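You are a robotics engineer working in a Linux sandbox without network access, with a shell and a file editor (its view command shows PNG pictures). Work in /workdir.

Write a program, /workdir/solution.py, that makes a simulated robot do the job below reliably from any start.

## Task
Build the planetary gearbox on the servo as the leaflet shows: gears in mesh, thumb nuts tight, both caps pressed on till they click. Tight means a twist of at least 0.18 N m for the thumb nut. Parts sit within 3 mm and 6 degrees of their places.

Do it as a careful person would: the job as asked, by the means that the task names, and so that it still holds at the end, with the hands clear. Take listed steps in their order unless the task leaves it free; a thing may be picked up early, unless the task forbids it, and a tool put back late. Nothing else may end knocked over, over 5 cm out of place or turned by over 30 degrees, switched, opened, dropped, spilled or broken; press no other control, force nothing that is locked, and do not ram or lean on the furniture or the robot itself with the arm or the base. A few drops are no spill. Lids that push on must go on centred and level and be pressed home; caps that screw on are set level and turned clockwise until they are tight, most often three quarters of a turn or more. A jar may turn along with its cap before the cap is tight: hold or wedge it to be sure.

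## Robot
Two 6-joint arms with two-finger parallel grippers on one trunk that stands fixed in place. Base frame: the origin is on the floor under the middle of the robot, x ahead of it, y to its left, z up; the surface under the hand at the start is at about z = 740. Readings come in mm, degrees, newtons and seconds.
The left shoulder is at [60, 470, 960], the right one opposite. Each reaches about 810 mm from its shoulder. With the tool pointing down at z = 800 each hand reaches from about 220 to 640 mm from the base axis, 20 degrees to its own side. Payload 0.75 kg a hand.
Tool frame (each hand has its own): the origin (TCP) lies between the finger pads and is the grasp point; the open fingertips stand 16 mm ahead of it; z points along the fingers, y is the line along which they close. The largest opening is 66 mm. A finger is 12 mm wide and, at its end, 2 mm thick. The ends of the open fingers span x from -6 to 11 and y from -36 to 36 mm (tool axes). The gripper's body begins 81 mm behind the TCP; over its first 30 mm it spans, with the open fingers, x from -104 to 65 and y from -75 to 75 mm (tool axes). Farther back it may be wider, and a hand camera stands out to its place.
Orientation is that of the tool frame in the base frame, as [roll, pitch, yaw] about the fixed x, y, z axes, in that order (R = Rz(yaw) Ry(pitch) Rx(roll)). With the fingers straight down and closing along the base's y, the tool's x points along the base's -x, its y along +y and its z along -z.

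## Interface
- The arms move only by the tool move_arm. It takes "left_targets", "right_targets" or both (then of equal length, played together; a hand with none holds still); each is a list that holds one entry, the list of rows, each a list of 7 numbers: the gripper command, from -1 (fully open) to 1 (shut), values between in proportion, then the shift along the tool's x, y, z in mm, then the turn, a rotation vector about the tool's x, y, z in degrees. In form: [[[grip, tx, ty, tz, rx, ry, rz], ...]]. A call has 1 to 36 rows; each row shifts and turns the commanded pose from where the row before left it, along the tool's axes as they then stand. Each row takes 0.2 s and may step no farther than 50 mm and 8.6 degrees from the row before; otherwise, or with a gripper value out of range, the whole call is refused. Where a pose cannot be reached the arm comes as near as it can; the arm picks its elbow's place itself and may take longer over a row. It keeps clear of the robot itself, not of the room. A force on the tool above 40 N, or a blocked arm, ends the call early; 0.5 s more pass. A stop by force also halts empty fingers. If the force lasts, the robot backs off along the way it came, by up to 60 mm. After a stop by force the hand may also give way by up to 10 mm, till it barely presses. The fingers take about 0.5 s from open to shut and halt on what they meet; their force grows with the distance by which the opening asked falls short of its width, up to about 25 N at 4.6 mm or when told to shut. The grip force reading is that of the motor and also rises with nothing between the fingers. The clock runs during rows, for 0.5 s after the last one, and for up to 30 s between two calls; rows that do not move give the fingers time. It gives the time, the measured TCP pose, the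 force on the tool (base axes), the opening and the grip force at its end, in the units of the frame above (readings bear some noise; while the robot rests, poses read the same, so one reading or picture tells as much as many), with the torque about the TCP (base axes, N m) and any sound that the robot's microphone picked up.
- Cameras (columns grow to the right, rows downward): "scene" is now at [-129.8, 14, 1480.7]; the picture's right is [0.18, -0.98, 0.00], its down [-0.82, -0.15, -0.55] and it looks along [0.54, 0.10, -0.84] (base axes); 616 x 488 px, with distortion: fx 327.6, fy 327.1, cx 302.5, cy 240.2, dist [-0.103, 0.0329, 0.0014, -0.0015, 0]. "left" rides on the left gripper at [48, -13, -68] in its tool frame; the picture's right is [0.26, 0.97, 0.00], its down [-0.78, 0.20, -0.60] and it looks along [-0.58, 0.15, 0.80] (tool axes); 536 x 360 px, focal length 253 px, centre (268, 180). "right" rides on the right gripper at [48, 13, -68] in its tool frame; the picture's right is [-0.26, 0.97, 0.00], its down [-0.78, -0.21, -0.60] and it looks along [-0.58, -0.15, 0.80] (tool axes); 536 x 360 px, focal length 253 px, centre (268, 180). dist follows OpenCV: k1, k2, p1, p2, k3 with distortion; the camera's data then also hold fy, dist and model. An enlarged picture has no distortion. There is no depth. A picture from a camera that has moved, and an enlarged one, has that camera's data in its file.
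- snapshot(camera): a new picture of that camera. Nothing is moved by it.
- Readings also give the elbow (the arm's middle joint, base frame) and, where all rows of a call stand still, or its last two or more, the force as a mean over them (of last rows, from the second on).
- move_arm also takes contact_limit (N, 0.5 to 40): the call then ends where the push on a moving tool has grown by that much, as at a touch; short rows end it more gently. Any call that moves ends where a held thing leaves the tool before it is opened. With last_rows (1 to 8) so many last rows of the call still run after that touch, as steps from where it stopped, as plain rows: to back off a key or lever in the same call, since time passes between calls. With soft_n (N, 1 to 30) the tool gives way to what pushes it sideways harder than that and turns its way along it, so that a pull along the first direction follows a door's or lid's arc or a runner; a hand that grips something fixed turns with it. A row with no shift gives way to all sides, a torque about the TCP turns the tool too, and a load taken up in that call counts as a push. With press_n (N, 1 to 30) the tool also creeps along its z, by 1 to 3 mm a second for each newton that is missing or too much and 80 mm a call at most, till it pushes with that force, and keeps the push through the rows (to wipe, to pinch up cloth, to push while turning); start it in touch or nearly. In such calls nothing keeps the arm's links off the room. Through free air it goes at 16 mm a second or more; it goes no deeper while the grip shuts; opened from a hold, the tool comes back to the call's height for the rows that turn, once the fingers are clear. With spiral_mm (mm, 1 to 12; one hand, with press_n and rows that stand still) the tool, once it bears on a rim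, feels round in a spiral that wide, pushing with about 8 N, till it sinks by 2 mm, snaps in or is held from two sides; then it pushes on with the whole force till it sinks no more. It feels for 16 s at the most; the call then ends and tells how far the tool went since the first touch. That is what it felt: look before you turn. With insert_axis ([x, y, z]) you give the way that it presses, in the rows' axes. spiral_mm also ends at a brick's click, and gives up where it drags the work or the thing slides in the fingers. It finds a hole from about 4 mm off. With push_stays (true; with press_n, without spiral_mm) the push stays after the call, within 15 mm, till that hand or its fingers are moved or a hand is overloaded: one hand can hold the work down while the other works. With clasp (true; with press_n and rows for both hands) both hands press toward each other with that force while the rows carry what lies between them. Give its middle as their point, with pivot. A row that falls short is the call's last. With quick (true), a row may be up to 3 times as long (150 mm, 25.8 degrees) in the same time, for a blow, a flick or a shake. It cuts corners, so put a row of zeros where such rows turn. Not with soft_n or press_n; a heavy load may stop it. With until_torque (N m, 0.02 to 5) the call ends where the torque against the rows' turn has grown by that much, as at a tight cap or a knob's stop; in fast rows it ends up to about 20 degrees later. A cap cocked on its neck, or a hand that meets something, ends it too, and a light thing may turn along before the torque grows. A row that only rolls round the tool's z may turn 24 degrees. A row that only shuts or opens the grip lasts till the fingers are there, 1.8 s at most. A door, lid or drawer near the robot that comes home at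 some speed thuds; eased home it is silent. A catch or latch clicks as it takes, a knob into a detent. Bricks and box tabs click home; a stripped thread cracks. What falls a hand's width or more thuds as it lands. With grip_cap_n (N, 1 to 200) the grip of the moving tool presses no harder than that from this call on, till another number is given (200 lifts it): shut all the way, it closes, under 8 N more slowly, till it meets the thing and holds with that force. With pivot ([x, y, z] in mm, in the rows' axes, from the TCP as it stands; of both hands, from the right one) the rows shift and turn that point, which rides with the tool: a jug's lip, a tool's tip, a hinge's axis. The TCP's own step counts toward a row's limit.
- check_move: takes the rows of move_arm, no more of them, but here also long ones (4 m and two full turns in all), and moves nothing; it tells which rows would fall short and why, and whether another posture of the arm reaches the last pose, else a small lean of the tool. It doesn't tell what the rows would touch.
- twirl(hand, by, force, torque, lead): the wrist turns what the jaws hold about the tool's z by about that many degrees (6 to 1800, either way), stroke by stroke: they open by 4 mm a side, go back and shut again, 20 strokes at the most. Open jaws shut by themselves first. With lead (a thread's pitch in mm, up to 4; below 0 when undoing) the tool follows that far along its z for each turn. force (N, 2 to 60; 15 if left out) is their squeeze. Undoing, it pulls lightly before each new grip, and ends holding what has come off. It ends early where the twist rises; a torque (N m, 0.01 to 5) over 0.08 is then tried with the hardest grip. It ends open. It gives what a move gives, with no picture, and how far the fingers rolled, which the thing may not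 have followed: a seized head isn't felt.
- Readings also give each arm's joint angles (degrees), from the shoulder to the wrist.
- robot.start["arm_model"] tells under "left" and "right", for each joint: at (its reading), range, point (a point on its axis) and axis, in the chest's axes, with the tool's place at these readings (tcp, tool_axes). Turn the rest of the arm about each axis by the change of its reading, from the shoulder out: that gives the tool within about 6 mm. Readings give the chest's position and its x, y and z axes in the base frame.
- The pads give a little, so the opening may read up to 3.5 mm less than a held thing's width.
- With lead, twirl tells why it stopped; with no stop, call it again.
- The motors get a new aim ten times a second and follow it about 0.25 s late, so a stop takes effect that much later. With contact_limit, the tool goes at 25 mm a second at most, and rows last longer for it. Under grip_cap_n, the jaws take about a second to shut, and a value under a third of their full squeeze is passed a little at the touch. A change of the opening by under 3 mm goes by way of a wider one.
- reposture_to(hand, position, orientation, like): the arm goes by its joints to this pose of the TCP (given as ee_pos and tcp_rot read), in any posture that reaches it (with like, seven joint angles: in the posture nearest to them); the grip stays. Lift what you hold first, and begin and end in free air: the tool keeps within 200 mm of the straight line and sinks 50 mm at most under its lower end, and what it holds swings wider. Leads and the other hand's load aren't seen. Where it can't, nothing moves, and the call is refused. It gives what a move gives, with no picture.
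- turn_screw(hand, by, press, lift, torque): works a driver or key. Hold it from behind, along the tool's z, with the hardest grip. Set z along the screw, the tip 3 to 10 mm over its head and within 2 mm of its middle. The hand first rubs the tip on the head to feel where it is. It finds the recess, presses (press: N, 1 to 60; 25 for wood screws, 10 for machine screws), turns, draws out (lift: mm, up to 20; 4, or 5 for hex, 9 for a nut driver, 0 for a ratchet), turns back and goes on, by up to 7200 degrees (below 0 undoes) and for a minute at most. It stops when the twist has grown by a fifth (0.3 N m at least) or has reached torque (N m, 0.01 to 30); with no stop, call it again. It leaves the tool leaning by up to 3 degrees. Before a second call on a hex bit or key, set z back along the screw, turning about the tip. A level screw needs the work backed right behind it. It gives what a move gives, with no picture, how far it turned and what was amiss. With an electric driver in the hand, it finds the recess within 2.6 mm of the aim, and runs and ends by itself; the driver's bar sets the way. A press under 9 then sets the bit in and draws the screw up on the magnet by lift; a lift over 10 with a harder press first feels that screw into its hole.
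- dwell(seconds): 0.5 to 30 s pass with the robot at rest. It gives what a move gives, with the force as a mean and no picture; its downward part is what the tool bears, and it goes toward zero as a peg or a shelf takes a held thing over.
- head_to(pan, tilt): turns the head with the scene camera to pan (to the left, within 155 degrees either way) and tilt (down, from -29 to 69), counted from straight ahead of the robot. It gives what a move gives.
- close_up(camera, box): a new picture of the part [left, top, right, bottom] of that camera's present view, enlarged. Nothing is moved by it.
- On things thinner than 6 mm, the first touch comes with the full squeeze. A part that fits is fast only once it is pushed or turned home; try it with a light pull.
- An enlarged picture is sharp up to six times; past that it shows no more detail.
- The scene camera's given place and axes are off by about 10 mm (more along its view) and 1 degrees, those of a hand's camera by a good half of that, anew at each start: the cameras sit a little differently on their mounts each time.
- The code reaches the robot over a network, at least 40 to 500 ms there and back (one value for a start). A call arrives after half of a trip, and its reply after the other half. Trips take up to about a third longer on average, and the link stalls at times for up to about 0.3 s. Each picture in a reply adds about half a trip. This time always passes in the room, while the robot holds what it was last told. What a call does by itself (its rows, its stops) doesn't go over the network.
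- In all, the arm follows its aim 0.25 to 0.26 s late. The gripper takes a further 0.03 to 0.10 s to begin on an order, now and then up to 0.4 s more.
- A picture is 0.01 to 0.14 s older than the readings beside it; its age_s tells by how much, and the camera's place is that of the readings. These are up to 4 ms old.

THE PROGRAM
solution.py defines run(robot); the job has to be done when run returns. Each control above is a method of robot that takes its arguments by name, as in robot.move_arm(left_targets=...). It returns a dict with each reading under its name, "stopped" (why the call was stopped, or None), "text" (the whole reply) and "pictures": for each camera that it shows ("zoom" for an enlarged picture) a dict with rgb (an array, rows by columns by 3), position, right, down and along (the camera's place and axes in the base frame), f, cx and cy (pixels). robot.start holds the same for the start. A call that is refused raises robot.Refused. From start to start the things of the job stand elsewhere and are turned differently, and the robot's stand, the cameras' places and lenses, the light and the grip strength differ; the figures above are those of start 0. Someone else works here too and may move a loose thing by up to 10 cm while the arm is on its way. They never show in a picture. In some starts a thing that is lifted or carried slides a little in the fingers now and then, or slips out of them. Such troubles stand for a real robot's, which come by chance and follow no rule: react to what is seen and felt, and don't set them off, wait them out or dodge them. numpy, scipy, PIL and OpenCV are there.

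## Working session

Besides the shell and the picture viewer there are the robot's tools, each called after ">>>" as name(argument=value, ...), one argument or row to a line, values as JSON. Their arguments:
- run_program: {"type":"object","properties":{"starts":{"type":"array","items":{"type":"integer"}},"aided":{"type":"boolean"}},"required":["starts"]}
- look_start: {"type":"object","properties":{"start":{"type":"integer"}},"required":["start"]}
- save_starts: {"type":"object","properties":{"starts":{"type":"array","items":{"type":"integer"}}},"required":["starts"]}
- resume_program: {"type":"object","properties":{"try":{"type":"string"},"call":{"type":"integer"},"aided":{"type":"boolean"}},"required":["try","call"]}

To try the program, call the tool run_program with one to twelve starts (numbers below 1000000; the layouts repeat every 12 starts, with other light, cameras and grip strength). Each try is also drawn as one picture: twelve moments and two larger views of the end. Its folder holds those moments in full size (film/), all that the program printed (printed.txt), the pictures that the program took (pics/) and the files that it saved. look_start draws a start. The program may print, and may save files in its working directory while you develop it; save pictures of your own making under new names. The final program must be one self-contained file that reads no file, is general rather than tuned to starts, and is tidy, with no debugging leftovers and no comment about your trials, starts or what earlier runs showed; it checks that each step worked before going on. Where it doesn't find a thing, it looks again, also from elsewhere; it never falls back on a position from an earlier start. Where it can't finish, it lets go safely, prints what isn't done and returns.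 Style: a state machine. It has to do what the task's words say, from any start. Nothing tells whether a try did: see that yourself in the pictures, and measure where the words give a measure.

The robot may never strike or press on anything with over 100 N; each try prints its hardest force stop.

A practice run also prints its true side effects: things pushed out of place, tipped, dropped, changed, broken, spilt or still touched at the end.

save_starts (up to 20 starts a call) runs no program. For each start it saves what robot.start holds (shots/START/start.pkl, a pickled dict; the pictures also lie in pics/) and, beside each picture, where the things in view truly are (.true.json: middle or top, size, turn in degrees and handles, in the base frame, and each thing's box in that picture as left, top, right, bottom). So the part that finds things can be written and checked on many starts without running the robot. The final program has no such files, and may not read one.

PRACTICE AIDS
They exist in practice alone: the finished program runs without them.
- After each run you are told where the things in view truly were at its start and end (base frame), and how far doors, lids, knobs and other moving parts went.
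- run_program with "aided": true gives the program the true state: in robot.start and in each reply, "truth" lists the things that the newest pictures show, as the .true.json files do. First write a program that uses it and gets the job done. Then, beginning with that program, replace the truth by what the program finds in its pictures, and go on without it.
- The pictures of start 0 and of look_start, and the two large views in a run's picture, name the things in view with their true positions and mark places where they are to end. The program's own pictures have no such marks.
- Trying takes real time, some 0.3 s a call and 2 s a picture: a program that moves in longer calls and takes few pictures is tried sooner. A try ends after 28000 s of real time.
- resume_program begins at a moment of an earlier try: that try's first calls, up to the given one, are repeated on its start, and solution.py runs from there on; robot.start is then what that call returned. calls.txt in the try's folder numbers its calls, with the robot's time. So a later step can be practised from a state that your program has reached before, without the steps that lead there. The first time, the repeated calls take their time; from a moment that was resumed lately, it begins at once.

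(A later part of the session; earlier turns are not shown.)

```bash
cd /workdir/dev; cat src/20* src/30*
```

```text
# ---------------------------------------------------------------- fitting models to pictures

class Shape:
    """Upright bodies of revolution, given as (x, y, profile).

    A profile runs upward round the outside. Its rows hold radius, height and the weights of three
    kinds of edge: the rim as an outline, the rim as a crease, and the flank that starts there.
    """

    def __init__(self, bodies, blockers=(), spacing=0.8):
        self.bodies = [(np.array([x, y, 0.0]), np.array(profile, float)) for x, y, profile in bodies]
        self.solids = [(x, y, min(a[0], b[0]), a[1], b[1]) for x, y, profile in bodies
                       for a, b in zip(profile, profile[1:]) if b[1] > a[1] + 0.5 and min(a[0], b[0]) > 0.5]
        self.solids += list(blockers)
        self.spacing = spacing

    def edges(self, eye):
        """Points, tangents and weights of the edges that an eye at this place sees."""
        found = []
        for centre, profile in self.bodies:
            found += self._lathe(centre, profile, eye - centre)
        points, tangents, weights = (np.concatenate(part) for part in zip(*found))
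        keep = weights > 0
        keep[keep] = ~hidden(points[keep], eye, self.solids)
        return points[keep], tangents[keep], weights[keep]

    def _lathe(self, centre, profile, eye):
        runs = np.diff(profile[:, :2], axis=0)
        normals = runs[:, ::-1] * [1, -1] / norm(runs, axis=1)[:, None]
        for k, (r, z, outline, crease, flank) in enumerate(profile[:-1]):
            if k and (outline or crease):
                count = int(np.clip(2 * np.pi * r / self.spacing, 24, 240))
                angle = np.arange(count) * 2 * np.pi / count
                cos, sin = np.cos(angle), np.sin(angle)
                out, up = eye[0] * cos + eye[1] * sin - r, eye[2] - z
                before, after = (n[0] * out + n[1] * up > 0 for n in normals[k - 1:k + 1])
                convex = runs[k - 1, 0] * runs[k, 1] > runs[k - 1, 1] * runs[k, 0]
                yield (centre + np.c_[r * cos, r * sin, np.full(count, z)], np.c_[-sin, cos, 0 * sin],
                       np.where(before & after, crease, outline * convex * (before ^ after)))
            if flank:
                grazing = (r - normals[k, 1] * (eye[2] - z) / normals[k, 0]) / np.hypot(*eye[:2])
                length = norm(runs[k])
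                share = np.linspace(0, 1, int(length / self.spacing) + 4)[1:-1, None]
                for side in (-1, 1) if abs(grazing) < 1 else ():
                    angle = np.arctan2(eye[1], eye[0]) + side * np.arccos(grazing)
                    spread = np.array([[np.cos(angle), np.sin(angle), 0], [0, 0, 1]])
                    yield (centre + (profile[k, :2] + share * runs[k]) @ spread,
                           np.tile(runs[k] @ spread / length, (len(share), 1)), np.full(len(share), flank))


def hidden(points, eye, solids, skin=0.25):
    """Which points lie behind one of the upright cylinders (x, y, radius, bottom, top)."""
    if not len(solids):
        return np.zeros(len(points), bool)
    x, y, radius, bottom, top = np.array(solids, float).T[:, :, None]
    ray = eye - points
    dx, dy = points[:, 0] - x, points[:, 1] - y
    a = ray[:, 0] ** 2 + ray[:, 1] ** 2
    b = dx * ray[:, 0] + dy * ray[:, 1]
    root = b * b - a * (dx * dx + dy * dy - (radius - skin) ** 2)
    half = np.sqrt(np.maximum(root, 0))
    low, high = (bottom + skin - points[:, 2]) / ray[:, 2], (top - skin - points[:, 2]) / ray[:, 2]
    enter = np.maximum(np.maximum((-b - half) / a, np.minimum(low, high)), 0)
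    leave = np.minimum((-b + half) / a, np.maximum(low, high))
    return ((root > 0) & (leave > enter)).any(axis=0)


def disc(radius):
    return cv2.getStructuringElement(cv2.MORPH_ELLIPSE, (2 * int(radius) + 1,) * 2)


def drum(*rims):
    """Points round level circles, each given as (radius, height)."""
    return np.array([[*polar(radius, angle), height] for radius, height in rims for angle in range(0, 360, 15)])


class View:
    """A picture without distortion, the camera's pose (`eye`) and the colour that grey has in it."""

    def __init__(self, picture, eye, grey):
        self.rgb, self.eye, self.grey = picture["rgb"], eye, grey
        self.f = picture["f"]
        self.centre = np.array([picture["cx"], picture["cy"]])
        self.size = np.array(self.rgb.shape[1::-1])
        self.tone = np.log(cv2.GaussianBlur(self.rgb.astype(np.float32), (0, 0), 0.8) + 18)
        self.free = np.ones(self.rgb.shape[:2], np.uint8)
        self._slopes, self._hsv, self._masks = None, None, {}

    def project(self, points):
        return points[:, :2] / points[:, 2:] * self.f + self.centre

    def pixels(self, points):
        """Where points of the base frame show."""
        return self.project(place(inv(self.eye), points))

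    def meet(self, pixel, height):
        """The point at a given height that a pixel shows."""
        ray = self.eye[:3, :3] @ np.r_[(pixel - self.centre) / self.f, 1]
        return self.eye[:3, 3] + ray * (height - self.eye[2, 3]) / min(ray[2], -0.05)

    def coloured(self, colour):
        """The mask of pixels within ranges of hue, saturation and brightness."""
        if self._hsv is None:
            smooth = cv2.GaussianBlur(self.rgb.astype(np.float32), (0, 0), 0.7)
            self._hsv = cv2.cvtColor(smooth / self.grey.astype(np.float32), cv2.COLOR_RGB2HSV)
            self._hsv[self._hsv[:, :, 0] > 320, 0] -= 360
        if colour not in self._masks:
            self._masks[colour] = cv2.inRange(self._hsv, colour[0::2], colour[1::2]) // 255
        return self._masks[colour]

    def patch(self, points):
        """The mask of the convex patch that these points (camera axes) cover."""
        ahead, behind = points[points[:, 2] >= 10], points[points[:, 2] < 10, None]
        if not len(ahead):
            return np.zeros_like(self.free)
        cuts = ahead + (behind - ahead) * (ahead[:, 2:] - 10) / (ahead[:, 2:] - behind[:, :, 2:])
        hull = cv2.convexHull(self.project(np.vstack([ahead, *cuts])).astype(np.int32))
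        return cv2.fillConvexPoly(np.zeros_like(self.free), hull, 1)

    def blank(self, points, margin=3):
        """Leaves out the patch that these points cover."""
        self.free[cv2.dilate(self.patch(points), disc(margin)) > 0] = 0
        self._slopes = None

    def usable(self, pixels):
        inside = ((pixels > 2) & (pixels < self.size - 3)).all(axis=1)
        u, v = np.clip(pixels, 0, self.size - 1).astype(int).T
        return inside & (self.free[v, u] > 0)

    def trace(self, shape, pose):
        """The shape's edges at a pose: model points, pixels, normals in the picture, weights."""
        points, tangents, weights = shape.edges(inv(pose)[:3, 3])
        pixels = self.project(place(pose, points))
        along = self.project(place(pose, points + 0.01 * tangents)) - pixels
        normals = along[:, ::-1] * [1, -1] / norm(along, axis=1)[:, None]
        return points, pixels, normals, weights

    def steps(self, pixels, normals, reach):
        """Places and strengths (0 to 1) of the colour steps along each normal."""
        offsets = np.arange(-reach - 1.5, reach + 1.6, 0.5)
        line = pixels[:, None] + offsets[:, None] * normals[:, None]
        across = 1.5 * normals[:, None, ::-1] * [1, -1]
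        tone = sum(cv2.remap(self.tone, (line + k * across).astype(np.float32), None, cv2.INTER_LINEAR,
                             borderMode=cv2.BORDER_REPLICATE) for k in (-1, 0, 1)) / 3
        slope = norm(tone[:, 4:] - tone[:, :-4], axis=2) / 2
        left, mid, right = slope[:, :-2], slope[:, 1:-1], slope[:, 2:]
        peak = (mid >= left) & (mid > right)
        where = offsets[3:-3] + 0.25 * (left - right) / np.where(peak, left - 2 * mid + right, -1)
        return where, peak * mid ** 2 / (mid ** 2 + EDGE_SLOPE ** 2)

    def slopes(self):
        """Edge strength at half size for eight directions of the normal."""
        if self._slopes is None:
            small = cv2.resize(self.tone, None, fx=0.5, fy=0.5, interpolation=cv2.INTER_AREA)
            gx, gy = (cv2.Sobel(small, cv2.CV_32F, *order, scale=1 / 16) for order in ((1, 0), (0, 1)))
            xx, xy, yy = ((a * b).sum(axis=2) for a, b in ((gx, gx), (gx, gy), (gy, gy)))
            power = xx + yy
            strength = power / (power + EDGE_SLOPE ** 2) * self.free[::2, ::2]
            maps = []
            for angle in np.arange(8) * np.pi / 8:
                c, s = np.cos(angle), np.sin(angle)
                share = (c * c * xx + 2 * c * s * xy + s * s * yy) / (power + 1e-9)
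                maps.append(cv2.GaussianBlur((strength * share ** 4).astype(np.float32), (0, 0), 1.0))
            self._slopes = np.array(maps)
        return self._slopes

    def slide(self, pixels, normals, weights, reach):
        """Edge score of an outline for every shift of up to `reach` pixels, in steps of two."""
        half = int(reach / 2) + 1
        maps = self.slopes()
        bins = np.round(np.arctan2(normals[:, 1], normals[:, 0]) * 8 / np.pi).astype(int) % 8
        corners = np.round((pixels - 0.5) / 2).astype(int) - half
        score = np.zeros((2 * half + 1, 2 * half + 1), np.float32)
        for (u, v), direction, weight in zip(corners.tolist(), bins.tolist(), weights.tolist()):
            if min(u, v) > -2 * half:
                window = maps[direction, max(v, 0):v + 2 * half + 1, max(u, 0):u + 2 * half + 1]
                score[max(-v, 0):, max(-u, 0):][:window.shape[0], :window.shape[1]] += weight * window
        return score / weights.sum(), half


def camera_pose(picture):
    u, _, v = np.linalg.svd(np.array([picture["right"], picture["down"], picture["along"]]).T)
    return frame(picture["position"], u @ v)


class Camera:
    """One of the robot's cameras."""

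    def __init__(self, robot, name, picture):
        self.robot, self.name = robot, name
        self.focal, self.centre = picture["f"], np.array([picture["cx"], picture["cy"]])
        self.size = np.array(picture["rgb"].shape[1::-1])
        self.grey = np.full(3, 180.0)

    def look(self, eye, point=None, radius=0.0):
        """The whole picture, or a close-up that holds a ball round a point."""
        middle, half = self.size / 2, self.size / 2
        if point is not None:
            x, y, z = place(inv(eye), point)
            half = half * np.clip(2 * radius * self.focal / max(z, 1) / self.size[1], 1 / 6, 1)
            middle = np.clip(np.array([x, y]) / max(z, 1) * self.focal + self.centre, half, self.size - half)
        box = [*map(float, middle - half), *map(float, middle + half)]
        return View(self.robot.close_up(camera=self.name, box=box)["pictures"]["zoom"], eye, self.grey)


def pixel_jacobian(view, pose, points):
    """How the pixels of model points move with a small motion of the model: (points, 2, 6)."""
    seen = place(pose, points)
    lens = np.zeros((len(points), 2, 3))
    lens[:, 0, 0] = lens[:, 1, 1] = 1
    lens[:, :, 2] = -seen[:, :2] / seen[:, 2:]
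    shift = lens * (view.f / seen[:, 2])[:, None, None] @ pose[:3, :3]
    return np.concatenate([shift, np.radians(np.cross(points[:, None], shift))], axis=2)


class Fit:
    """A model's pose in the camera's axes and how surely it is known (`info`).

    `share` of the model's edges are in view, `score` of those are found, and `evidence` sums up for and against.
    """

    def __init__(self, pose, score, share, evidence, info):
        self.pose, self.score, self.share, self.evidence, self.info = pose, score, share, evidence, info


def refine(sights, pose, prior, spread, widths=(4, 3, 2, 1.5, 1, 1)):
    """Draws a model onto the edges near it, in pairs (view, shape). `spread` is the prior pose's covariance."""
    stiffness = inv(spread)
    fit = Fit(pose, 0.0, 0.0, 0.0, np.zeros((6, 6)))
    for width in widths:
        rows, offsets, strengths, weights, total = [], [], [], [], 0
        for view, shape in sights:
            points, pixels, normals, weight = view.trace(shape, pose)
            keep = view.usable(pixels)
            total += weight.sum()
            if keep.any():
                where, strength = view.steps(pixels[keep], normals[keep], int(2.5 * width + 1))
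                rows.append(np.einsum("ni,nij->nj", normals[keep], pixel_jacobian(view, pose, points[keep])))
                offsets.append(where), strengths.append(strength), weights.append(weight[keep])
        if not rows:
            return fit
        rows, offsets, strengths, weights = map(np.concatenate, (rows, offsets, strengths, weights))
        step, pull = np.zeros(6), stiffness @ gap(pose, prior)
        for _ in range(4):
            miss = offsets - (rows @ step)[:, None]
            odds = strengths * np.exp(-0.5 * (miss / width) ** 2)
            trust = weights / (odds.sum(axis=1) + 0.15) / (EDGE_NOISE * width) ** 2
            info = (rows.T * (trust * odds.sum(axis=1))) @ rows
            step = np.linalg.solve(info + stiffness, rows.T @ (trust * (odds * offsets).sum(axis=1)) + pull)
        pose = pose @ nudge(step)
        found = weights @ odds.max(axis=1)
        fit = Fit(pose, found / weights.sum(), weights.sum() / total, found - 0.3 * weights.sum(), info)
    return fit


def search(view, shape, poses, spread, reach, keep=3):
    """Finds a model up to `reach` mm across the view from one of the poses. Best fit first."""
    stiffness = inv(spread)
    leads = []
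    for pose in poses:
        points, pixels, normals, weights = view.trace(shape, pose)
        pick = slice(None, None, max(1, len(points) // 250))
        score, half = view.slide(pixels[pick], normals[pick], weights[pick], reach * view.f / pose[2, 3])
        peaks = np.argwhere(score == cv2.dilate(score, np.ones((5, 5))))
        for v, u in peaks[np.argsort(-score[tuple(peaks.T)])[:keep]]:
            leads.append((score[v, u], pose, 2.0 * (np.array([u, v]) - half), points[pick]))
    fits = []
    for _, prior, shift, points in sorted(leads, key=lambda lead: -lead[0])[:keep]:
        pose, goal = prior, view.project(place(prior, points)) + shift
        for _ in range(2):
            rows = pixel_jacobian(view, pose, points).reshape(-1, 6) / np.sqrt(len(points))
            miss = (goal - view.project(place(pose, points))).ravel() / np.sqrt(len(points))
            pose = pose @ nudge(np.linalg.solve(rows.T @ rows + stiffness, rows.T @ miss + stiffness @ gap(pose, prior)))
        fits.append(refine([(view, shape)], pose, prior, spread))
    return sorted(fits, key=lambda fit: -fit.evidence)
# ---------------------------------------------------------------- the kit

PLATE_TOP, CARRIER_TOP, PIN_TOP, SHAFT_TOP, STUD_TOP = 44.0, 48.0, 72.0, 90.0, 86.0
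SERVO_RADIUS, PIN_CIRCLE, STUD_CIRCLE = 74.0, 30.0, 64.0


def bore(radius, height):
    return [(radius + 0.85, height, 0.6, 0.6, 0), (radius, height - 0.85, 1, 0.6, 0), (radius, 0, 0, 0, 0)]


def post(radius, foot, top):
    return [(radius + 5, foot, 0, 0, 0), (radius, foot, 0, 0.5, 1), (radius, top - 1.3, 1, 0, 0),
            (radius - 1.3, top, 1, 0, 0), (0, top, 0, 0, 0)]


def gear(height, hole):
    return [(0, 0, 0, 0, 0), (hole + 0.4, 0, 0, 1, 0), (11.7, 0, 0, 0, 0), (12.5, 0.75, 0.4, 0, 0), (12.5, 11.45, 0, 0.4, 0),
            (11.7, 12.25, 0.5, 0.5, 0), (9.97, 12.25, 0, 0.6, 1), (9.97, height - 0.75, 1, 0.6, 0),
            (9.25, height, 1, 0.6, 0)] + bore(hole, height)


def cap(radius, height, edge, dot):
    return [(0, 0, 0, 0, 0), (radius - edge, 0, 1, 0, 0), (radius, edge, 1, 0, 1), (radius, height - edge, 1, 0.6, 0),
            (radius - edge, height, 1, 0, 0), (dot, height, 0, 1, 0), (0, height, 0, 0, 0)]


class Kind:
    """One kind of part.

    `drums` (radius, bottom, top) make up its bulk. `waist` is the width that is gripped, with the fingertips
    `hold` above its foot. `lying` are the tilts at which it rests on its side. `colour` holds ranges of hue,
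    saturation and brightness, within which the share `vivid` of it lies.
    """

    def __init__(self, name, count, drums, waist, hold, lying, colour, vivid, profile, extras=(), blockers=()):
        self.name, self.count, self.drums, self.waist, self.hold = name, count, drums, waist, hold
        self.lying, self.colour, self.vivid = lying, colour, vivid
        self.radius, _, self.height = np.max(drums, axis=0)
        self.pieces = [drum((radius, bottom), (radius, top)) for radius, bottom, top in drums]
        self.hull = np.vstack(self.pieces)
        self.bodies = [(0, 0, profile)] + list(extras)
        self.blockers = list(blockers)
        self.shape = Shape(self.bodies, self.blockers, spacing=0.5 if self.radius < 30 else 1.2)


TABLE_COLOUR, BOARD_COLOUR = (162, 202, 0.14, 0.6, 0.3, 9), (27, 66, 0.07, 0.58, 0.62, 9)
BLACK = (-40, 320, 0, 0.6, 0, 0.4)

RING = Kind("ring gear", 1, [(54.5, 0, 17.5)], 12, 6, [], (203, 235, 0.4, 1, 0.15, 9), 0.7, [
    (48, 0, 0, 0, 0), (54.5, 0, 1, 0, 1), (54.5, 17.3, 1, 1, 0), (47.9, 17.3, 0.3, 0.3, 0), (47.8, 16, 0, 0, 0)])
BUSH = Kind("flanged bush", 3, [(9, 0, 1.5), (6, 0, 22)], 12, 10, [98], (27, 100, 0.5, 1, 0.12, 1.1), 0.6, [
    (0, 0, 0, 0, 0), (4.6, 0, 0, 1, 0), (8.95, 0, 0.6, 0, 0), (8.95, 1.5, 1, 0.6, 0), (5.93, 1.5, 0, 0.6, 1),
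    (5.93, 22, 1, 0.6, 0), (4.2, 22, 1, 0.3, 0), (4.2, 0, 0, 0, 0)])
PLANET = Kind("planet gear", 3, [(17, 2, 11), (10, 0, 22)], 20, 14.5, [90, 122], (12, 33, 0.56, 1, 0.2, 9), 0.8,
              gear(22, 6.2))
SUN = Kind("sun gear", 1, [(17, 2, 11), (10, 0, 31)], 20, 20, [90, 109], (42, 68, 0.55, 1, 0.4, 9), 0.8,
           gear(31, 4.2))
MAGNET = Kind("magnet cap", 1, [(9, 0, 13.8)], 18, 3.5, [90], (-20, 11, 0.3, 1, 0.25, 9), 0.75,
              cap(8.93, 13.8, 0.5, 4))
SLEEVE = Kind("spacer sleeve", 3, [(7.5, 0, 30)], 15, 19, [90], BLACK, 0.85, [
    (0, 0, 0, 0, 0), (4.15, 0, 0, 0.6, 0), (7.5, 0, 1, 1, 1), (7.5, 30, 1, 1, 0), (4.15, 30, 0.6, 0.6, 0),
    (3.3, 29.1, 0, 0, 0)])
COVER = Kind("cover", 1, [(74, 0, 4.5), (18, 4.5, 21.4)], 36, 8, [], BLACK, 0.7, [
    (0, 4.4, 0, 0, 0), (73.8, 4.4, 0, 0, 0), (73.8, 4.5, 1, 1, 0), (72.1, 4.5, 0, 0.7, 0), (17.9, 4.5, 0, 1, 1),
    (17.9, 21.3, 1, 1, 0), (11.1, 21.3, 1, 0.5, 0), (11.1, 0, 0, 0, 0)],
    extras=[(*polar(STUD_CIRCLE, angle), [(9, 4.5, 0, 0, 0), (6.7, 4.5, 0, 1, 0), (4, 4.5, 0, 1, 0), (0, 4.5, 0, 0, 0)])
            for angle in (60, 180, 300)])
NUT = Kind("thumb nut", 3, [(8, 0, 5), (13, 5, 14)], 26, 4.5, [45, 90], (-40, 320, 0, 0.15, 0.5, 9), 0.8, [
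    (0, 0, 0, 0, 0), (3.7, 0, 0, 1, 0), (8, 0, 0.5, 0.5, 0.5), (8, 5, 0, 0.5, 0), (12.9, 5, 1, 0.6, 1),
    (12.9, 14, 1, 1, 0)] + bore(3.3, 14))
ENCODER = Kind("encoder cap", 1, [(22, 0, 17)], 44, 5, [90], (105, 160, 0.3, 1, 0.15, 9), 0.75,
               cap(21.9, 17, 1, 9.1))
KINDS = [RING, BUSH, PLANET, SUN, MAGNET, SLEEVE, COVER, NUT, ENCODER]


def servo_shape(carrier=0.0, mounted=()):
    """The servo with its pins turned by `carrier`, and with the parts (kind, position) that sit on it."""
    kinds = [kind for kind, _ in mounted]
    bodies = [(0, 0, [(0, 38.1, 0, 0, 0), (74, 38.1, 1, 0, 0), (73.65, PLATE_TOP, 1, 1, 0), (0, PLATE_TOP, 0, 0, 0)]),
              (0, 0, post(3.95, 49.3, SHAFT_TOP))]
    if RING not in kinds:
        bodies.append((0, 0, [(60, PLATE_TOP, 0, 0, 0), (47.1, PLATE_TOP, 0, 0.5, 0), (47.1, 46, 1, 1, 0),
                              (45.1, CARRIER_TOP, 1, 0, 0), (0, CARRIER_TOP, 0, 0, 0)]))
    bodies += [(*polar(PIN_CIRCLE, carrier + angle), post(3.95, CARRIER_TOP, PIN_TOP)) for angle in (0, 120, 240)]
    bodies += [(*polar(STUD_CIRCLE, angle), post(2.95, PLATE_TOP, STUD_TOP)) for angle in (60, 180, 300)]
    blockers = []
    for kind, (x, y, z) in mounted:
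        bodies += [(x + dx, y + dy, np.array(profile) + [0, z, 0, 0, 0]) for dx, dy, profile in kind.bodies]
        blockers += [(x, y, radius, low + z, high + z) for _, _, radius, low, high in kind.blockers]
    shape = Shape(bodies, blockers, spacing=1.0)
    if RING in kinds:
        shape.solids = [solid for solid in shape.solids if solid[2] != RING.radius]
        shape.solids += [(*polar(49, angle), 5.5, PLATE_TOP, 61) for angle in range(0, 360, 8)]
    return shape


class Fingers:
    """The outline of both fingers in the tool's frame, at a given opening."""

    def __init__(self, width):
        self.half = max(width, 0) / 2

    def corners(self, side, back):
        """The four corners of a finger's cross-section, so far back from its tip."""
        inner = self.half + 0.1 * back
        outer = self.half + 2 + 0.43 * back
        far, near = -1.85 - 0.355 * back, 7.93 + 0.195 * back
        return np.array([[x, side * y, 16 - back] for x in (far, near) for y in (inner, outer)])

    def edges(self, eye):
        share = np.linspace(0.06, 0.94, 30)[:, None]
        lines = []
        for side in (-1, 1):
            tip = self.corners(side, 0)
            lines += [(tip[0], tip[2]), (tip[0], self.corners(side, 45)[0]), (tip[3], self.corners(side, 22)[3])]
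        points = np.concatenate([a + share * (b - a) for a, b in lines])
        tangents = np.repeat([(b - a) / norm(b - a) for a, b in lines], len(share), axis=0)
        return points, tangents, np.ones(len(points))

    def patches(self):
        """Convex pieces that cover the fingers as the hand's camera sees them."""
        for side in (-1, 1):
            yield np.vstack([self.corners(side, 0), self.corners(side, 62)])
            yield np.array([[x, side * y, z] for x, z in ((16, -16), (-10, -16), (24, -34), (24, -46), (-20, -46))
                            for y in (self.half + 7, self.half + 45)])
```

```bash
cd /workdir/dev; cat src/50* src/60* src/70*
```

```text
# ---------------------------------------------------------------- calibration

MOUNT_DOUBT = [4, 4, 8, 0.5, 0.5, 0.5]
SCENE_DOUBT = [8, 8, 16, 1, 1, 1]
OFFSET_DOUBT = np.array([1, 1.5, 1.5, 3, 2.5, 2.5])


def scaled(pose, factor):
    """A pose in a camera's axes, moved along its line of sight."""
    return frame(pose[:3, 3] * factor, pose[:3, :3])


def fit_fingers(sights, mount):
    """The tool's pose in the camera's axes, from pictures of the open and the half shut fingers."""
    prior, spread = inv(mount), doubt(MOUNT_DOUBT, mount)
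    view, shape = sights[0]
    leads = search(view, shape, [scaled(prior, factor) for factor in np.arange(0.76, 1.27, 0.03)], spread, 14, keep=8)
    fits = [refine(sights, lead.pose, prior, spread, (8, 6, 4, 3, 2, 1.5, 1, 1)) for lead in leads]
    return max(fits, key=lambda fit: fit.score)


def fit_servo(view, poses, shape, spread, reach):
    """The best fit of the servo near poses that are given in the base frame."""
    fits = search(view, shape, [inv(view.eye) @ pose for pose in poses], spread, reach)
    fits = [refine([(view, shape)], fit.pose, fit.pose, spread, (5, 3, 2, 1.5, 1, 1)) for fit in fits[:2]]
    return max(fits, key=lambda fit: fit.score * fit.share)


def plate_colour(view, servo):
    """The colour that the servo's grey plate has in a picture."""
    pixels = view.pixels(place(servo, drum((56, PLATE_TOP), (60, PLATE_TOP), (69, PLATE_TOP))))
    columns, rows = pixels[view.usable(pixels)].round().astype(int).T
    return np.median(view.rgb[rows, columns], axis=0)


def viewpoints(arm, target, count):
    """Tool poses from which the hand's camera sees a point, with joint angles as unlike as can be."""
    toward, found = bearing(target - arm.shoulder), []
    for swing, reach, height, tilt, roll in itertools.product(
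            range(-24, 25, 8), range(340, 620, 40), (100, 160), (0, 15, 30), range(-120, 121, 30)):
        point = np.r_[arm.shoulder[:2] + polar(reach, toward + swing), target[2] + height]
        if 260 < point[0] < target[0] + 20:
            pose = arm.stance(point, tilt, roll)
            x, y, z = place(inv(pose @ arm.mount), target)
            if 150 < z < 380 and abs(x) < 0.3 * z and -0.4 < y / z < -0.1 and arm.reaches(pose, 12):
                found.append(pose)
    joints = np.array([arm.solve(pose) * [3, 2, 1.5, 1, 1.5, 0.8] for pose in found])
    chosen = [int(np.argmin([norm(pose[:3, 3] - target) for pose in found]))]
    while len(chosen) < count:
        chosen.append(int(norm(joints[:, None] - joints[chosen], axis=2).min(axis=1).argmax()))
    return [found[k] for k in sorted(chosen, key=lambda k: joints[k, 5])]


class Calibration:
    """Joint offsets, the cameras' places and the servo's pose that agree best with all sightings of servo and fingers."""

    def __init__(self, arms, eye, servo, fit):
        self.arms, self.stated_eye, self.start = arms, eye, servo
        self.values = np.zeros(36)
        self.doubts = np.r_[100, 100, 100, 0.1, 0.1, 30, SCENE_DOUBT, np.tile(np.r_[OFFSET_DOUBT, MOUNT_DOUBT], 2)]
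        self.terms = []
        self._add(fit, doubt([0.5, 0.5, 0.5, 0.1, 0.1, 0.1]), lambda: inv(self.eye) @ self.servo)
        self._adopt(self.values)

    def _add(self, fit, slack, expected):
        root = np.linalg.cholesky(inv(inv(fit.info + 1e-4 * np.eye(6)) + slack)).T
        self.terms.append(lambda: root @ gap(fit.pose, expected()))

    def add_fingers(self, arm, fit):
        self._add(fit, doubt([0.1, 0.1, 0.1, 0.1, 0.1, 0.1]), lambda: inv(arm.mount))

    def add_servo(self, arm, joints, fit):
        slack = doubt([0.6, 0.6, 0.6, 0.2, 0.2, 0.2], inv(arm.mount @ fit.pose))
        self._add(fit, slack, lambda: inv(arm.forward(joints + arm.offsets) @ arm.mount) @ self.servo)

    def _adopt(self, values):
        self.servo = self.start @ nudge(values[:6])
        self.eye = self.stated_eye @ nudge(values[6:12])
        for arm, own in zip(self.arms, values[12:].reshape(2, 12)):
            arm.offsets, arm.mount = own[:6], arm.stated_mount @ nudge(own[6:])

    def _misses(self, values):
        self._adopt(values)
        misses = [term() for term in self.terms]
        return np.concatenate([miss / (1 + miss @ miss / 25) ** 0.35 for miss in misses] + [values / self.doubts])

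    def solve(self):
        """Adopts the best values and tells how far each sighting lies off, in standard deviations."""
        self.values = least_squares(self._misses, self.values, x_scale=np.minimum(self.doubts, 5), max_nfev=25, xtol=1e-4).x
        self._adopt(self.values)
        return np.array([norm(term()) for term in self.terms])
# ---------------------------------------------------------------- the bench and the loose parts

BOARD_THICKNESS = 9.0
MAP_ORIGIN, MAP_CELL, MAP_SIZE = np.array([120.0, -480.0]), 2.0, (380, 570)


class Part:
    """A loose part: its pose has the origin at its foot and z along its axis."""

    def __init__(self, kind, pose, score=0.8, evidence=0.0):
        self.kind, self.pose, self.score, self.evidence = kind, pose, score, evidence
        self.inspected = False

    @property
    def middle(self):
        return place(self.pose, (0, 0, self.kind.height / 2))

    def apart(self, point):
        return np.hypot(*(self.middle[:2] - point[:2]))


class Bench:
    """The table, the board on it and the large things round them, mapped from one picture."""

    def __init__(self, view, servo):
        self.top, self.table = servo[2, 3], servo[2, 3] - BOARD_THICKNESS
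        wood = self._from_above(view, view.coloured(BOARD_COLOUR) * (1 - view.coloured(NUT.colour)), self.top)
        _, labels = cv2.connectedComponents(cv2.morphologyEx(wood, cv2.MORPH_OPEN, disc(3)))
        rows, columns = self._cells(place(servo, drum((100, 0), (130, 0))))
        wood = labels == np.bincount(labels[rows, columns], minlength=2)[1:].argmax() + 1
        middle, size, angle = cv2.minAreaRect(np.argwhere(wood).astype(np.float32))
        self.board = frame(np.r_[MAP_ORIGIN + MAP_CELL * np.array(middle), self.top], rot("z", angle))
        self.half = np.array(size) * MAP_CELL / 2
        flat = self._from_above(view, view.coloured(TABLE_COLOUR), self.table)
        flat |= self.inland(self._grid(self.top)).reshape(MAP_SIZE) > -8
        taken = cv2.morphologyEx(1 - flat, cv2.MORPH_OPEN, disc(32 / MAP_CELL))
        taken[[0, -1]] = taken[:, [0, -1]] = 1
        self.room = MAP_CELL * (cv2.distanceTransform(1 - taken, cv2.DIST_L2, 5) - cv2.distanceTransform(taken, cv2.DIST_L2, 5))

    @staticmethod
    def _grid(height):
        cells = np.indices(MAP_SIZE).reshape(2, -1).T
        return np.c_[MAP_ORIGIN + MAP_CELL * cells, np.full(len(cells), height)]

    def _from_above(self, view, mask, height):
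        pixels = view.pixels(self._grid(height)).reshape(*MAP_SIZE, 2).astype(np.float32)
        return cv2.remap(mask, pixels, None, cv2.INTER_NEAREST)

    @staticmethod
    def _cells(points):
        cells = np.round((np.asarray(points)[..., :2] - MAP_ORIGIN) / MAP_CELL).astype(int)
        return tuple(np.moveaxis(np.clip(cells, 0, np.subtract(MAP_SIZE, 1)), -1, 0))

    def inland(self, points):
        """How far points lie within the board's edge; below zero outside it."""
        local = (np.asarray(points)[..., :2] - self.board[:2, 3]) @ self.board[:2, :2]
        return (self.half - np.abs(local)).min(axis=-1)

    def downhill(self, point):
        """The bearing that leads straight over the board's nearest edge."""
        local = (point[:2] - self.board[:2, 3]) @ self.board[:2, :2]
        axis = np.argmin(self.half - np.abs(local))
        return bearing(self.board[:2, axis] * local[axis])

    def level(self, points, margin=0.0):
        return np.where(self.inland(points) > -margin, self.top, self.table)

    def clear(self, points):
        """How far points are from the large things round the work; below zero among them."""
        return self.room[self._cells(points)]


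def resting(kind, view, pixel, axes, level):
    """The pose of a part whose middle shows at a pixel and whose lowest point is at a level."""
    centre = np.array([0, 0, kind.height / 2])
    return frame(view.meet(pixel, level - ((kind.hull - centre) @ axes[2]).min()) - axes @ centre, axes)


def likeness(view, kind, pose):
    """How well a part's patch in the picture agrees with the pixels of its colour, from 0 to 1."""
    inside = np.bitwise_or.reduce([view.patch(place(pose, piece)) for piece in kind.pieces[kind is COVER:]])
    if kind is RING:
        inside &= 1 - view.patch(place(pose, drum((44, 8))))
    band = int(np.clip(4 * view.f / pose[2, 3], 2, 25))
    x, y, width, height = cv2.boundingRect(inside)
    box = np.s_[max(y - band, 0):y + height + band, max(x - band, 0):x + width + band]
    inside, free, mask = inside[box], view.free[box], view.coloured(kind.colour)[box]
    around = cv2.dilate(inside, disc(band)) - inside
    within, without = ((mask * free * region).sum() / max((free * region).sum(), 1) for region in (inside, around))
    return np.clip((within - without) / kind.vivid, 0, 1)


def fit_part(view, kind, pixel, bench, slack, thorough):
    """The part of a kind that shows within `slack` mm of a pixel: upright, or if `thorough` in any posture."""
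    spot = view.meet(pixel, bench.top + kind.height / 2)
    inland = bench.inland(spot)
    levels = [level for level, near in ((bench.top, inland > -slack - 8), (bench.table, inland < slack + 8)) if near]

    def attempt(attitudes, levels, deviations, keep):
        poses = [inv(view.eye) @ resting(kind, view, pixel, axes, level) for axes in attitudes for level in levels]
        fits = search(view, kind.shape, poses, doubt(deviations, frame((0, 0, kind.height / 2))), slack, keep)
        alike = [likeness(view, kind, fit.pose) for fit in fits]
        return [Part(kind, view.eye @ fit.pose, fit.score * min(1, 0.4 + fit.share) * like ** 0.5, fit.evidence * like)
                for fit, like in zip(fits, alike)]

    upright = [rot("z", yaw) for yaw in (range(0, 120, 6) if kind is COVER else [0])]
    found = [part for level in levels for part in attempt(upright, [level], [20, 20, 1.5, 1, 1, 4], 2)]
    for part in found:
        inland = bench.inland(part.pose[:3, 3])
        if inland < -2 if part.pose[2, 3] > bench.top - BOARD_THICKNESS / 2 else inland > 3 - kind.radius:
            part.score *= 0.85
    best = max(found, key=lambda part: part.score)
    if thorough:
        attitudes = []
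        if abs(bench.inland(best.pose[:3, 3])) < kind.radius + 6:
            attitudes += [(tilt, bench.downhill(spot)) for tilt in (8, 16, 24, 35, 50, 65) if tilt * kind.radius < 900]
        if best.score < 0.7 and kind.radius < 30:
            attitudes += [(180, 0)] + [(tilt, way) for tilt in [25] + kind.lying for way in range(0, 360, 20)]
        if attitudes:
            yaw = bearing(best.pose[:2, 0])
            attitudes = [rot("z", way) @ rot("y", tilt) @ rot("z", yaw - way) for tilt, way in attitudes]
            other = max(attempt(attitudes, levels[-1:], [5, 5, 5, 8, 8, 4], 8), key=lambda part: part.evidence)
            if other.evidence > 1.12 * best.evidence:
                best = other
    if kind is SLEEVE and best.pose[2, 2] < 0:
        best.pose = best.pose @ frame((0, 0, kind.height), rot("y", 180))
    return best


def spot_parts(view, kind, bench, thorough=False):
    """The parts of a kind that the patches of its colour in a picture turn out to be."""
    scale = view.f / norm(view.meet(view.size / 2, bench.top) - view.eye[:3, 3])
    width = kind.waist if kind is COVER else 2 * kind.radius
    mask = cv2.morphologyEx(view.coloured(kind.colour) * view.free, cv2.MORPH_OPEN, disc(max(1, (1.8 if kind.colour is BLACK else 0.7) * scale)))
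    count, labels, stats, centres = cv2.connectedComponentsWithStats(cv2.morphologyEx(mask, cv2.MORPH_CLOSE, disc(2 * scale)))
    found = []
    for label in range(1, count):
        spot = view.meet(centres[label], bench.top + kind.height / 2)
        area = stats[label, cv2.CC_STAT_AREA] * (norm(spot - view.eye[:3, 3]) / view.f) ** 2
        fill = area / (width * (0.75 * kind.height + 0.55 * width))
        if (0.4 if kind is COVER else 0.12) < fill < 3.2 and bench.clear(spot) > -12:
            seeds = [centres[label]]
            if fill > 1.3:
                pixels = np.argwhere(labels == label)[:, ::-1].astype(np.float32)
                seeds += list(cv2.kmeans(pixels, 2, None, (3, 10, 0.5), 2, cv2.KMEANS_PP_CENTERS)[2])
            found += [fit_part(view, kind, seed, bench, 6 + 0.35 * kind.radius, thorough) for seed in seeds]
    return found


def sift(parts, eye, least=0.25):
    """The likeliest parts that can lie there together, as seen from an eye."""
    kept = []
    for part in sorted(parts, key=lambda part: -part.score - 0.25 * (part.kind.radius > 20)):
        sight = part.middle - eye
        crowded = any(norm(np.cross(sight, other.middle - eye)) / norm(sight) < min(other.kind.radius, 24) + 1
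                      or other.kind is RING and 36 < part.apart(other.middle) < 57
                      or other.kind is COVER and part.kind is SLEEVE and part.apart(other.middle) < 74 for other in kept)
        if part.score > least and not crowded:
            kept.append(part)
    return kept
# ---------------------------------------------------------------- planning grasps and ways

HOVER = 55.0
HAND_BODY = np.array(
    [(x, y, -81) for x in np.linspace(-30, 65, 6) for y in np.linspace(-75, 75, 9)]
    + [(x, y, z) for x in (-30, 65) for y in np.linspace(-75, 75, 7) for z in (-96, -111)]
    + [(x, y, z) for x, z in ((-55, -90), (-80, -92), (-104, -94), (-100, -115)) for y in (-24, 0, 24)]
    + [(x, y, -64) for x in (38, 60) for y in (-24, 0, 24)], float)


def hand_points(width):
    """Points that outline the hand in the tool's frame; those of the fingertips come first."""
    fingers = Fingers(width)
    return np.vstack([fingers.corners(side, back) for back in (0, 7, 14, 24, 36, 50, 65) for side in (-1, 1)] + [HAND_BODY])


class Space:
    """What a hand must keep clear of: the bench, the servo and the loose parts."""

    def __init__(self, bench, servo, parts):
        self.bench = bench
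        foot = servo[2, 3]
        posts = [(*servo[:2, 3], SERVO_RADIUS, foot + 93), (*servo[:2, 3], 24, foot + 102)]
        for part in parts:
            if part.kind is RING:
                posts += [(*place(part.pose, rim)[:2], 9, part.pose[2, 3] + RING.height) for rim in drum((48, 0))]
            elif lean(part.pose) < 10:
                posts += [(*part.pose[:2, 3], radius, part.pose[2, 3] + top) for radius, _, top in part.kind.drums]
            else:
                hull = place(part.pose, part.kind.hull)
                posts.append((*part.middle[:2], norm(hull[:, :2] - part.middle[:2], axis=1).max(), hull[:, 2].max()))
        self.posts = np.array(posts)

    def gap_to_things(self, points):
        x, y, radius, top = self.posts.T[:, :, None]
        return np.maximum(np.hypot(points[:, 0] - x, points[:, 1] - y) - radius, points[:, 2] - top).min()

    def gap_to_bench(self, points):
        return (points[:, 2] - self.bench.level(points, 2)).min()

    def trespass(self, points):
        """How deep low points reach in among the large things, whose heights are not known."""
        return np.minimum(8 - self.bench.clear(points), (self.bench.table + 110 - points[:, 2]) / 2).max()

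    def crowding(self, pose, points):
        """A cost that grows as the hand comes near things."""
        points = place(pose, points)
        return (max(0, 7 - self.gap_to_things(points)) ** 2 + max(0, 7 - self.gap_to_bench(points[24:])) ** 2
                + 4 * max(0, 1 - self.gap_to_bench(points[:24])) ** 2 + 0.8 * max(0, self.trespass(points)))


def upright_frame(pose):
    """A part's pose with the spin about its own axis taken out."""
    tilt = np.cross((0, 0, 1), pose[:3, 2])
    axis = tilt / norm(tilt) if norm(tilt) > 1e-6 else np.array([1.0, 0, 0])
    return frame(pose[:3, 3], nudge(np.r_[0, 0, 0, axis * lean(pose)])[:3, :3])


class Grasp:
    """A way to take a part: the fingers close across `yaw`, and lean by `tilt` about the line along which they close."""

    def __init__(self, arm, part, yaw, tilt, cost=0.0):
        self.arm, self.part, self.yaw, self.tilt, self.cost = arm, part, yaw, tilt, cost
        kind = part.kind
        self.opening = min(kind.waist + 14, OPEN_WIDTH)
        slant = np.radians(tilt)
        height = kind.hold + 4 * np.cos(slant) + 5 * abs(np.sin(slant))
        self.pose = (upright_frame(part.pose) @ frame((0, 0, height), rot("z", yaw))
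                     @ frame((0, 48.5 * (kind is RING), 0), rot("y", -tilt) @ FINGERS_DOWN)
                     @ frame((-(kind is not NUT) * 1.5 - abs(np.sin(slant)) * 2, 0, -12)))

    def backed(self, distance):
        return backed(self.pose, distance)


def backed(pose, distance):
    """A tool pose drawn back, half along the fingers and half upward."""
    way = np.array([0, 0, 1]) - pose[:3, 2]
    return frame(way * distance / norm(way)) @ pose


def awkwardness(arm, pose):
    """A cost for joint angles near their limits; infinite beyond them."""
    joints = arm.solve(pose)
    if (joints < JOINT_LOW).any() or (joints > JOINT_HIGH).any():
        return np.inf
    return 0.03 * abs(joints[5]) + 0.04 * abs(joints[3]) + 0.4 * max(0, 40 - joints[2]) + 0.4 * max(0, 26 - joints[4])


def grasps(arm, part, space, tilts):
    """The grasps that an arm can reach, cheapest first."""
    found, swing = [], bearing(part.pose[:3, 2] if lean(part.pose) > 30 else part.middle - arm.shoulder)
    points = hand_points(min(part.kind.waist + 14, OPEN_WIDTH))
    for yaw, tilt in itertools.product(range(-180, 180, 15), tilts):
        grasp = Grasp(arm, part, swing + yaw, tilt)
        grasp.cost = max(awkwardness(arm, grasp.pose), awkwardness(arm, grasp.backed(HOVER)))
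        if grasp.cost < np.inf and grasp.pose[2, 2] < -0.54:
            grasp.cost += max(space.crowding(grasp.backed(back), points) for back in (0, 25, HOVER)) + 0.15 * abs(tilt)
            found.append(grasp)
    return sorted(found, key=lambda grasp: grasp.cost)


def way(arm, start, goal, space, points):
    """The stops of the lowest way from one tool pose to another that passes clear over things, or None."""
    ends = [place(pose, points) for pose in (start, goal)]
    near = max(0, *map(space.trespass, ends))
    for height in max(start[2, 3], goal[2, 3]) + np.arange(0, 200, 12):
        up, over = (arm.within_reach(raised(pose, height - pose[2, 3])) for pose in (start, goal))
        legs = [arm.line(a, b, 25, 12) for a, b in ((start, up), (up, over), (over, goal))]
        joints = np.array([arm.solve(pose) for leg in legs for pose in leg])
        if (joints[:, 3:] < JOINT_LOW[3:] - 2).any() or (joints[:, 3:] > JOINT_HIGH[3:] + 4).any():
            continue
        rising, level, sinking = (np.vstack([place(pose, points) for pose in leg]) for leg in legs)
        if (space.gap_to_things(level) > 14 and space.gap_to_bench(level) > 14 and space.trespass(level) <= near
                and all(space.gap_to_things(leg) > min(space.gap_to_things(end), 10) - 3 for leg, end in zip((rising, sinking), ends))):
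            return [up, over, goal]
    return None
```

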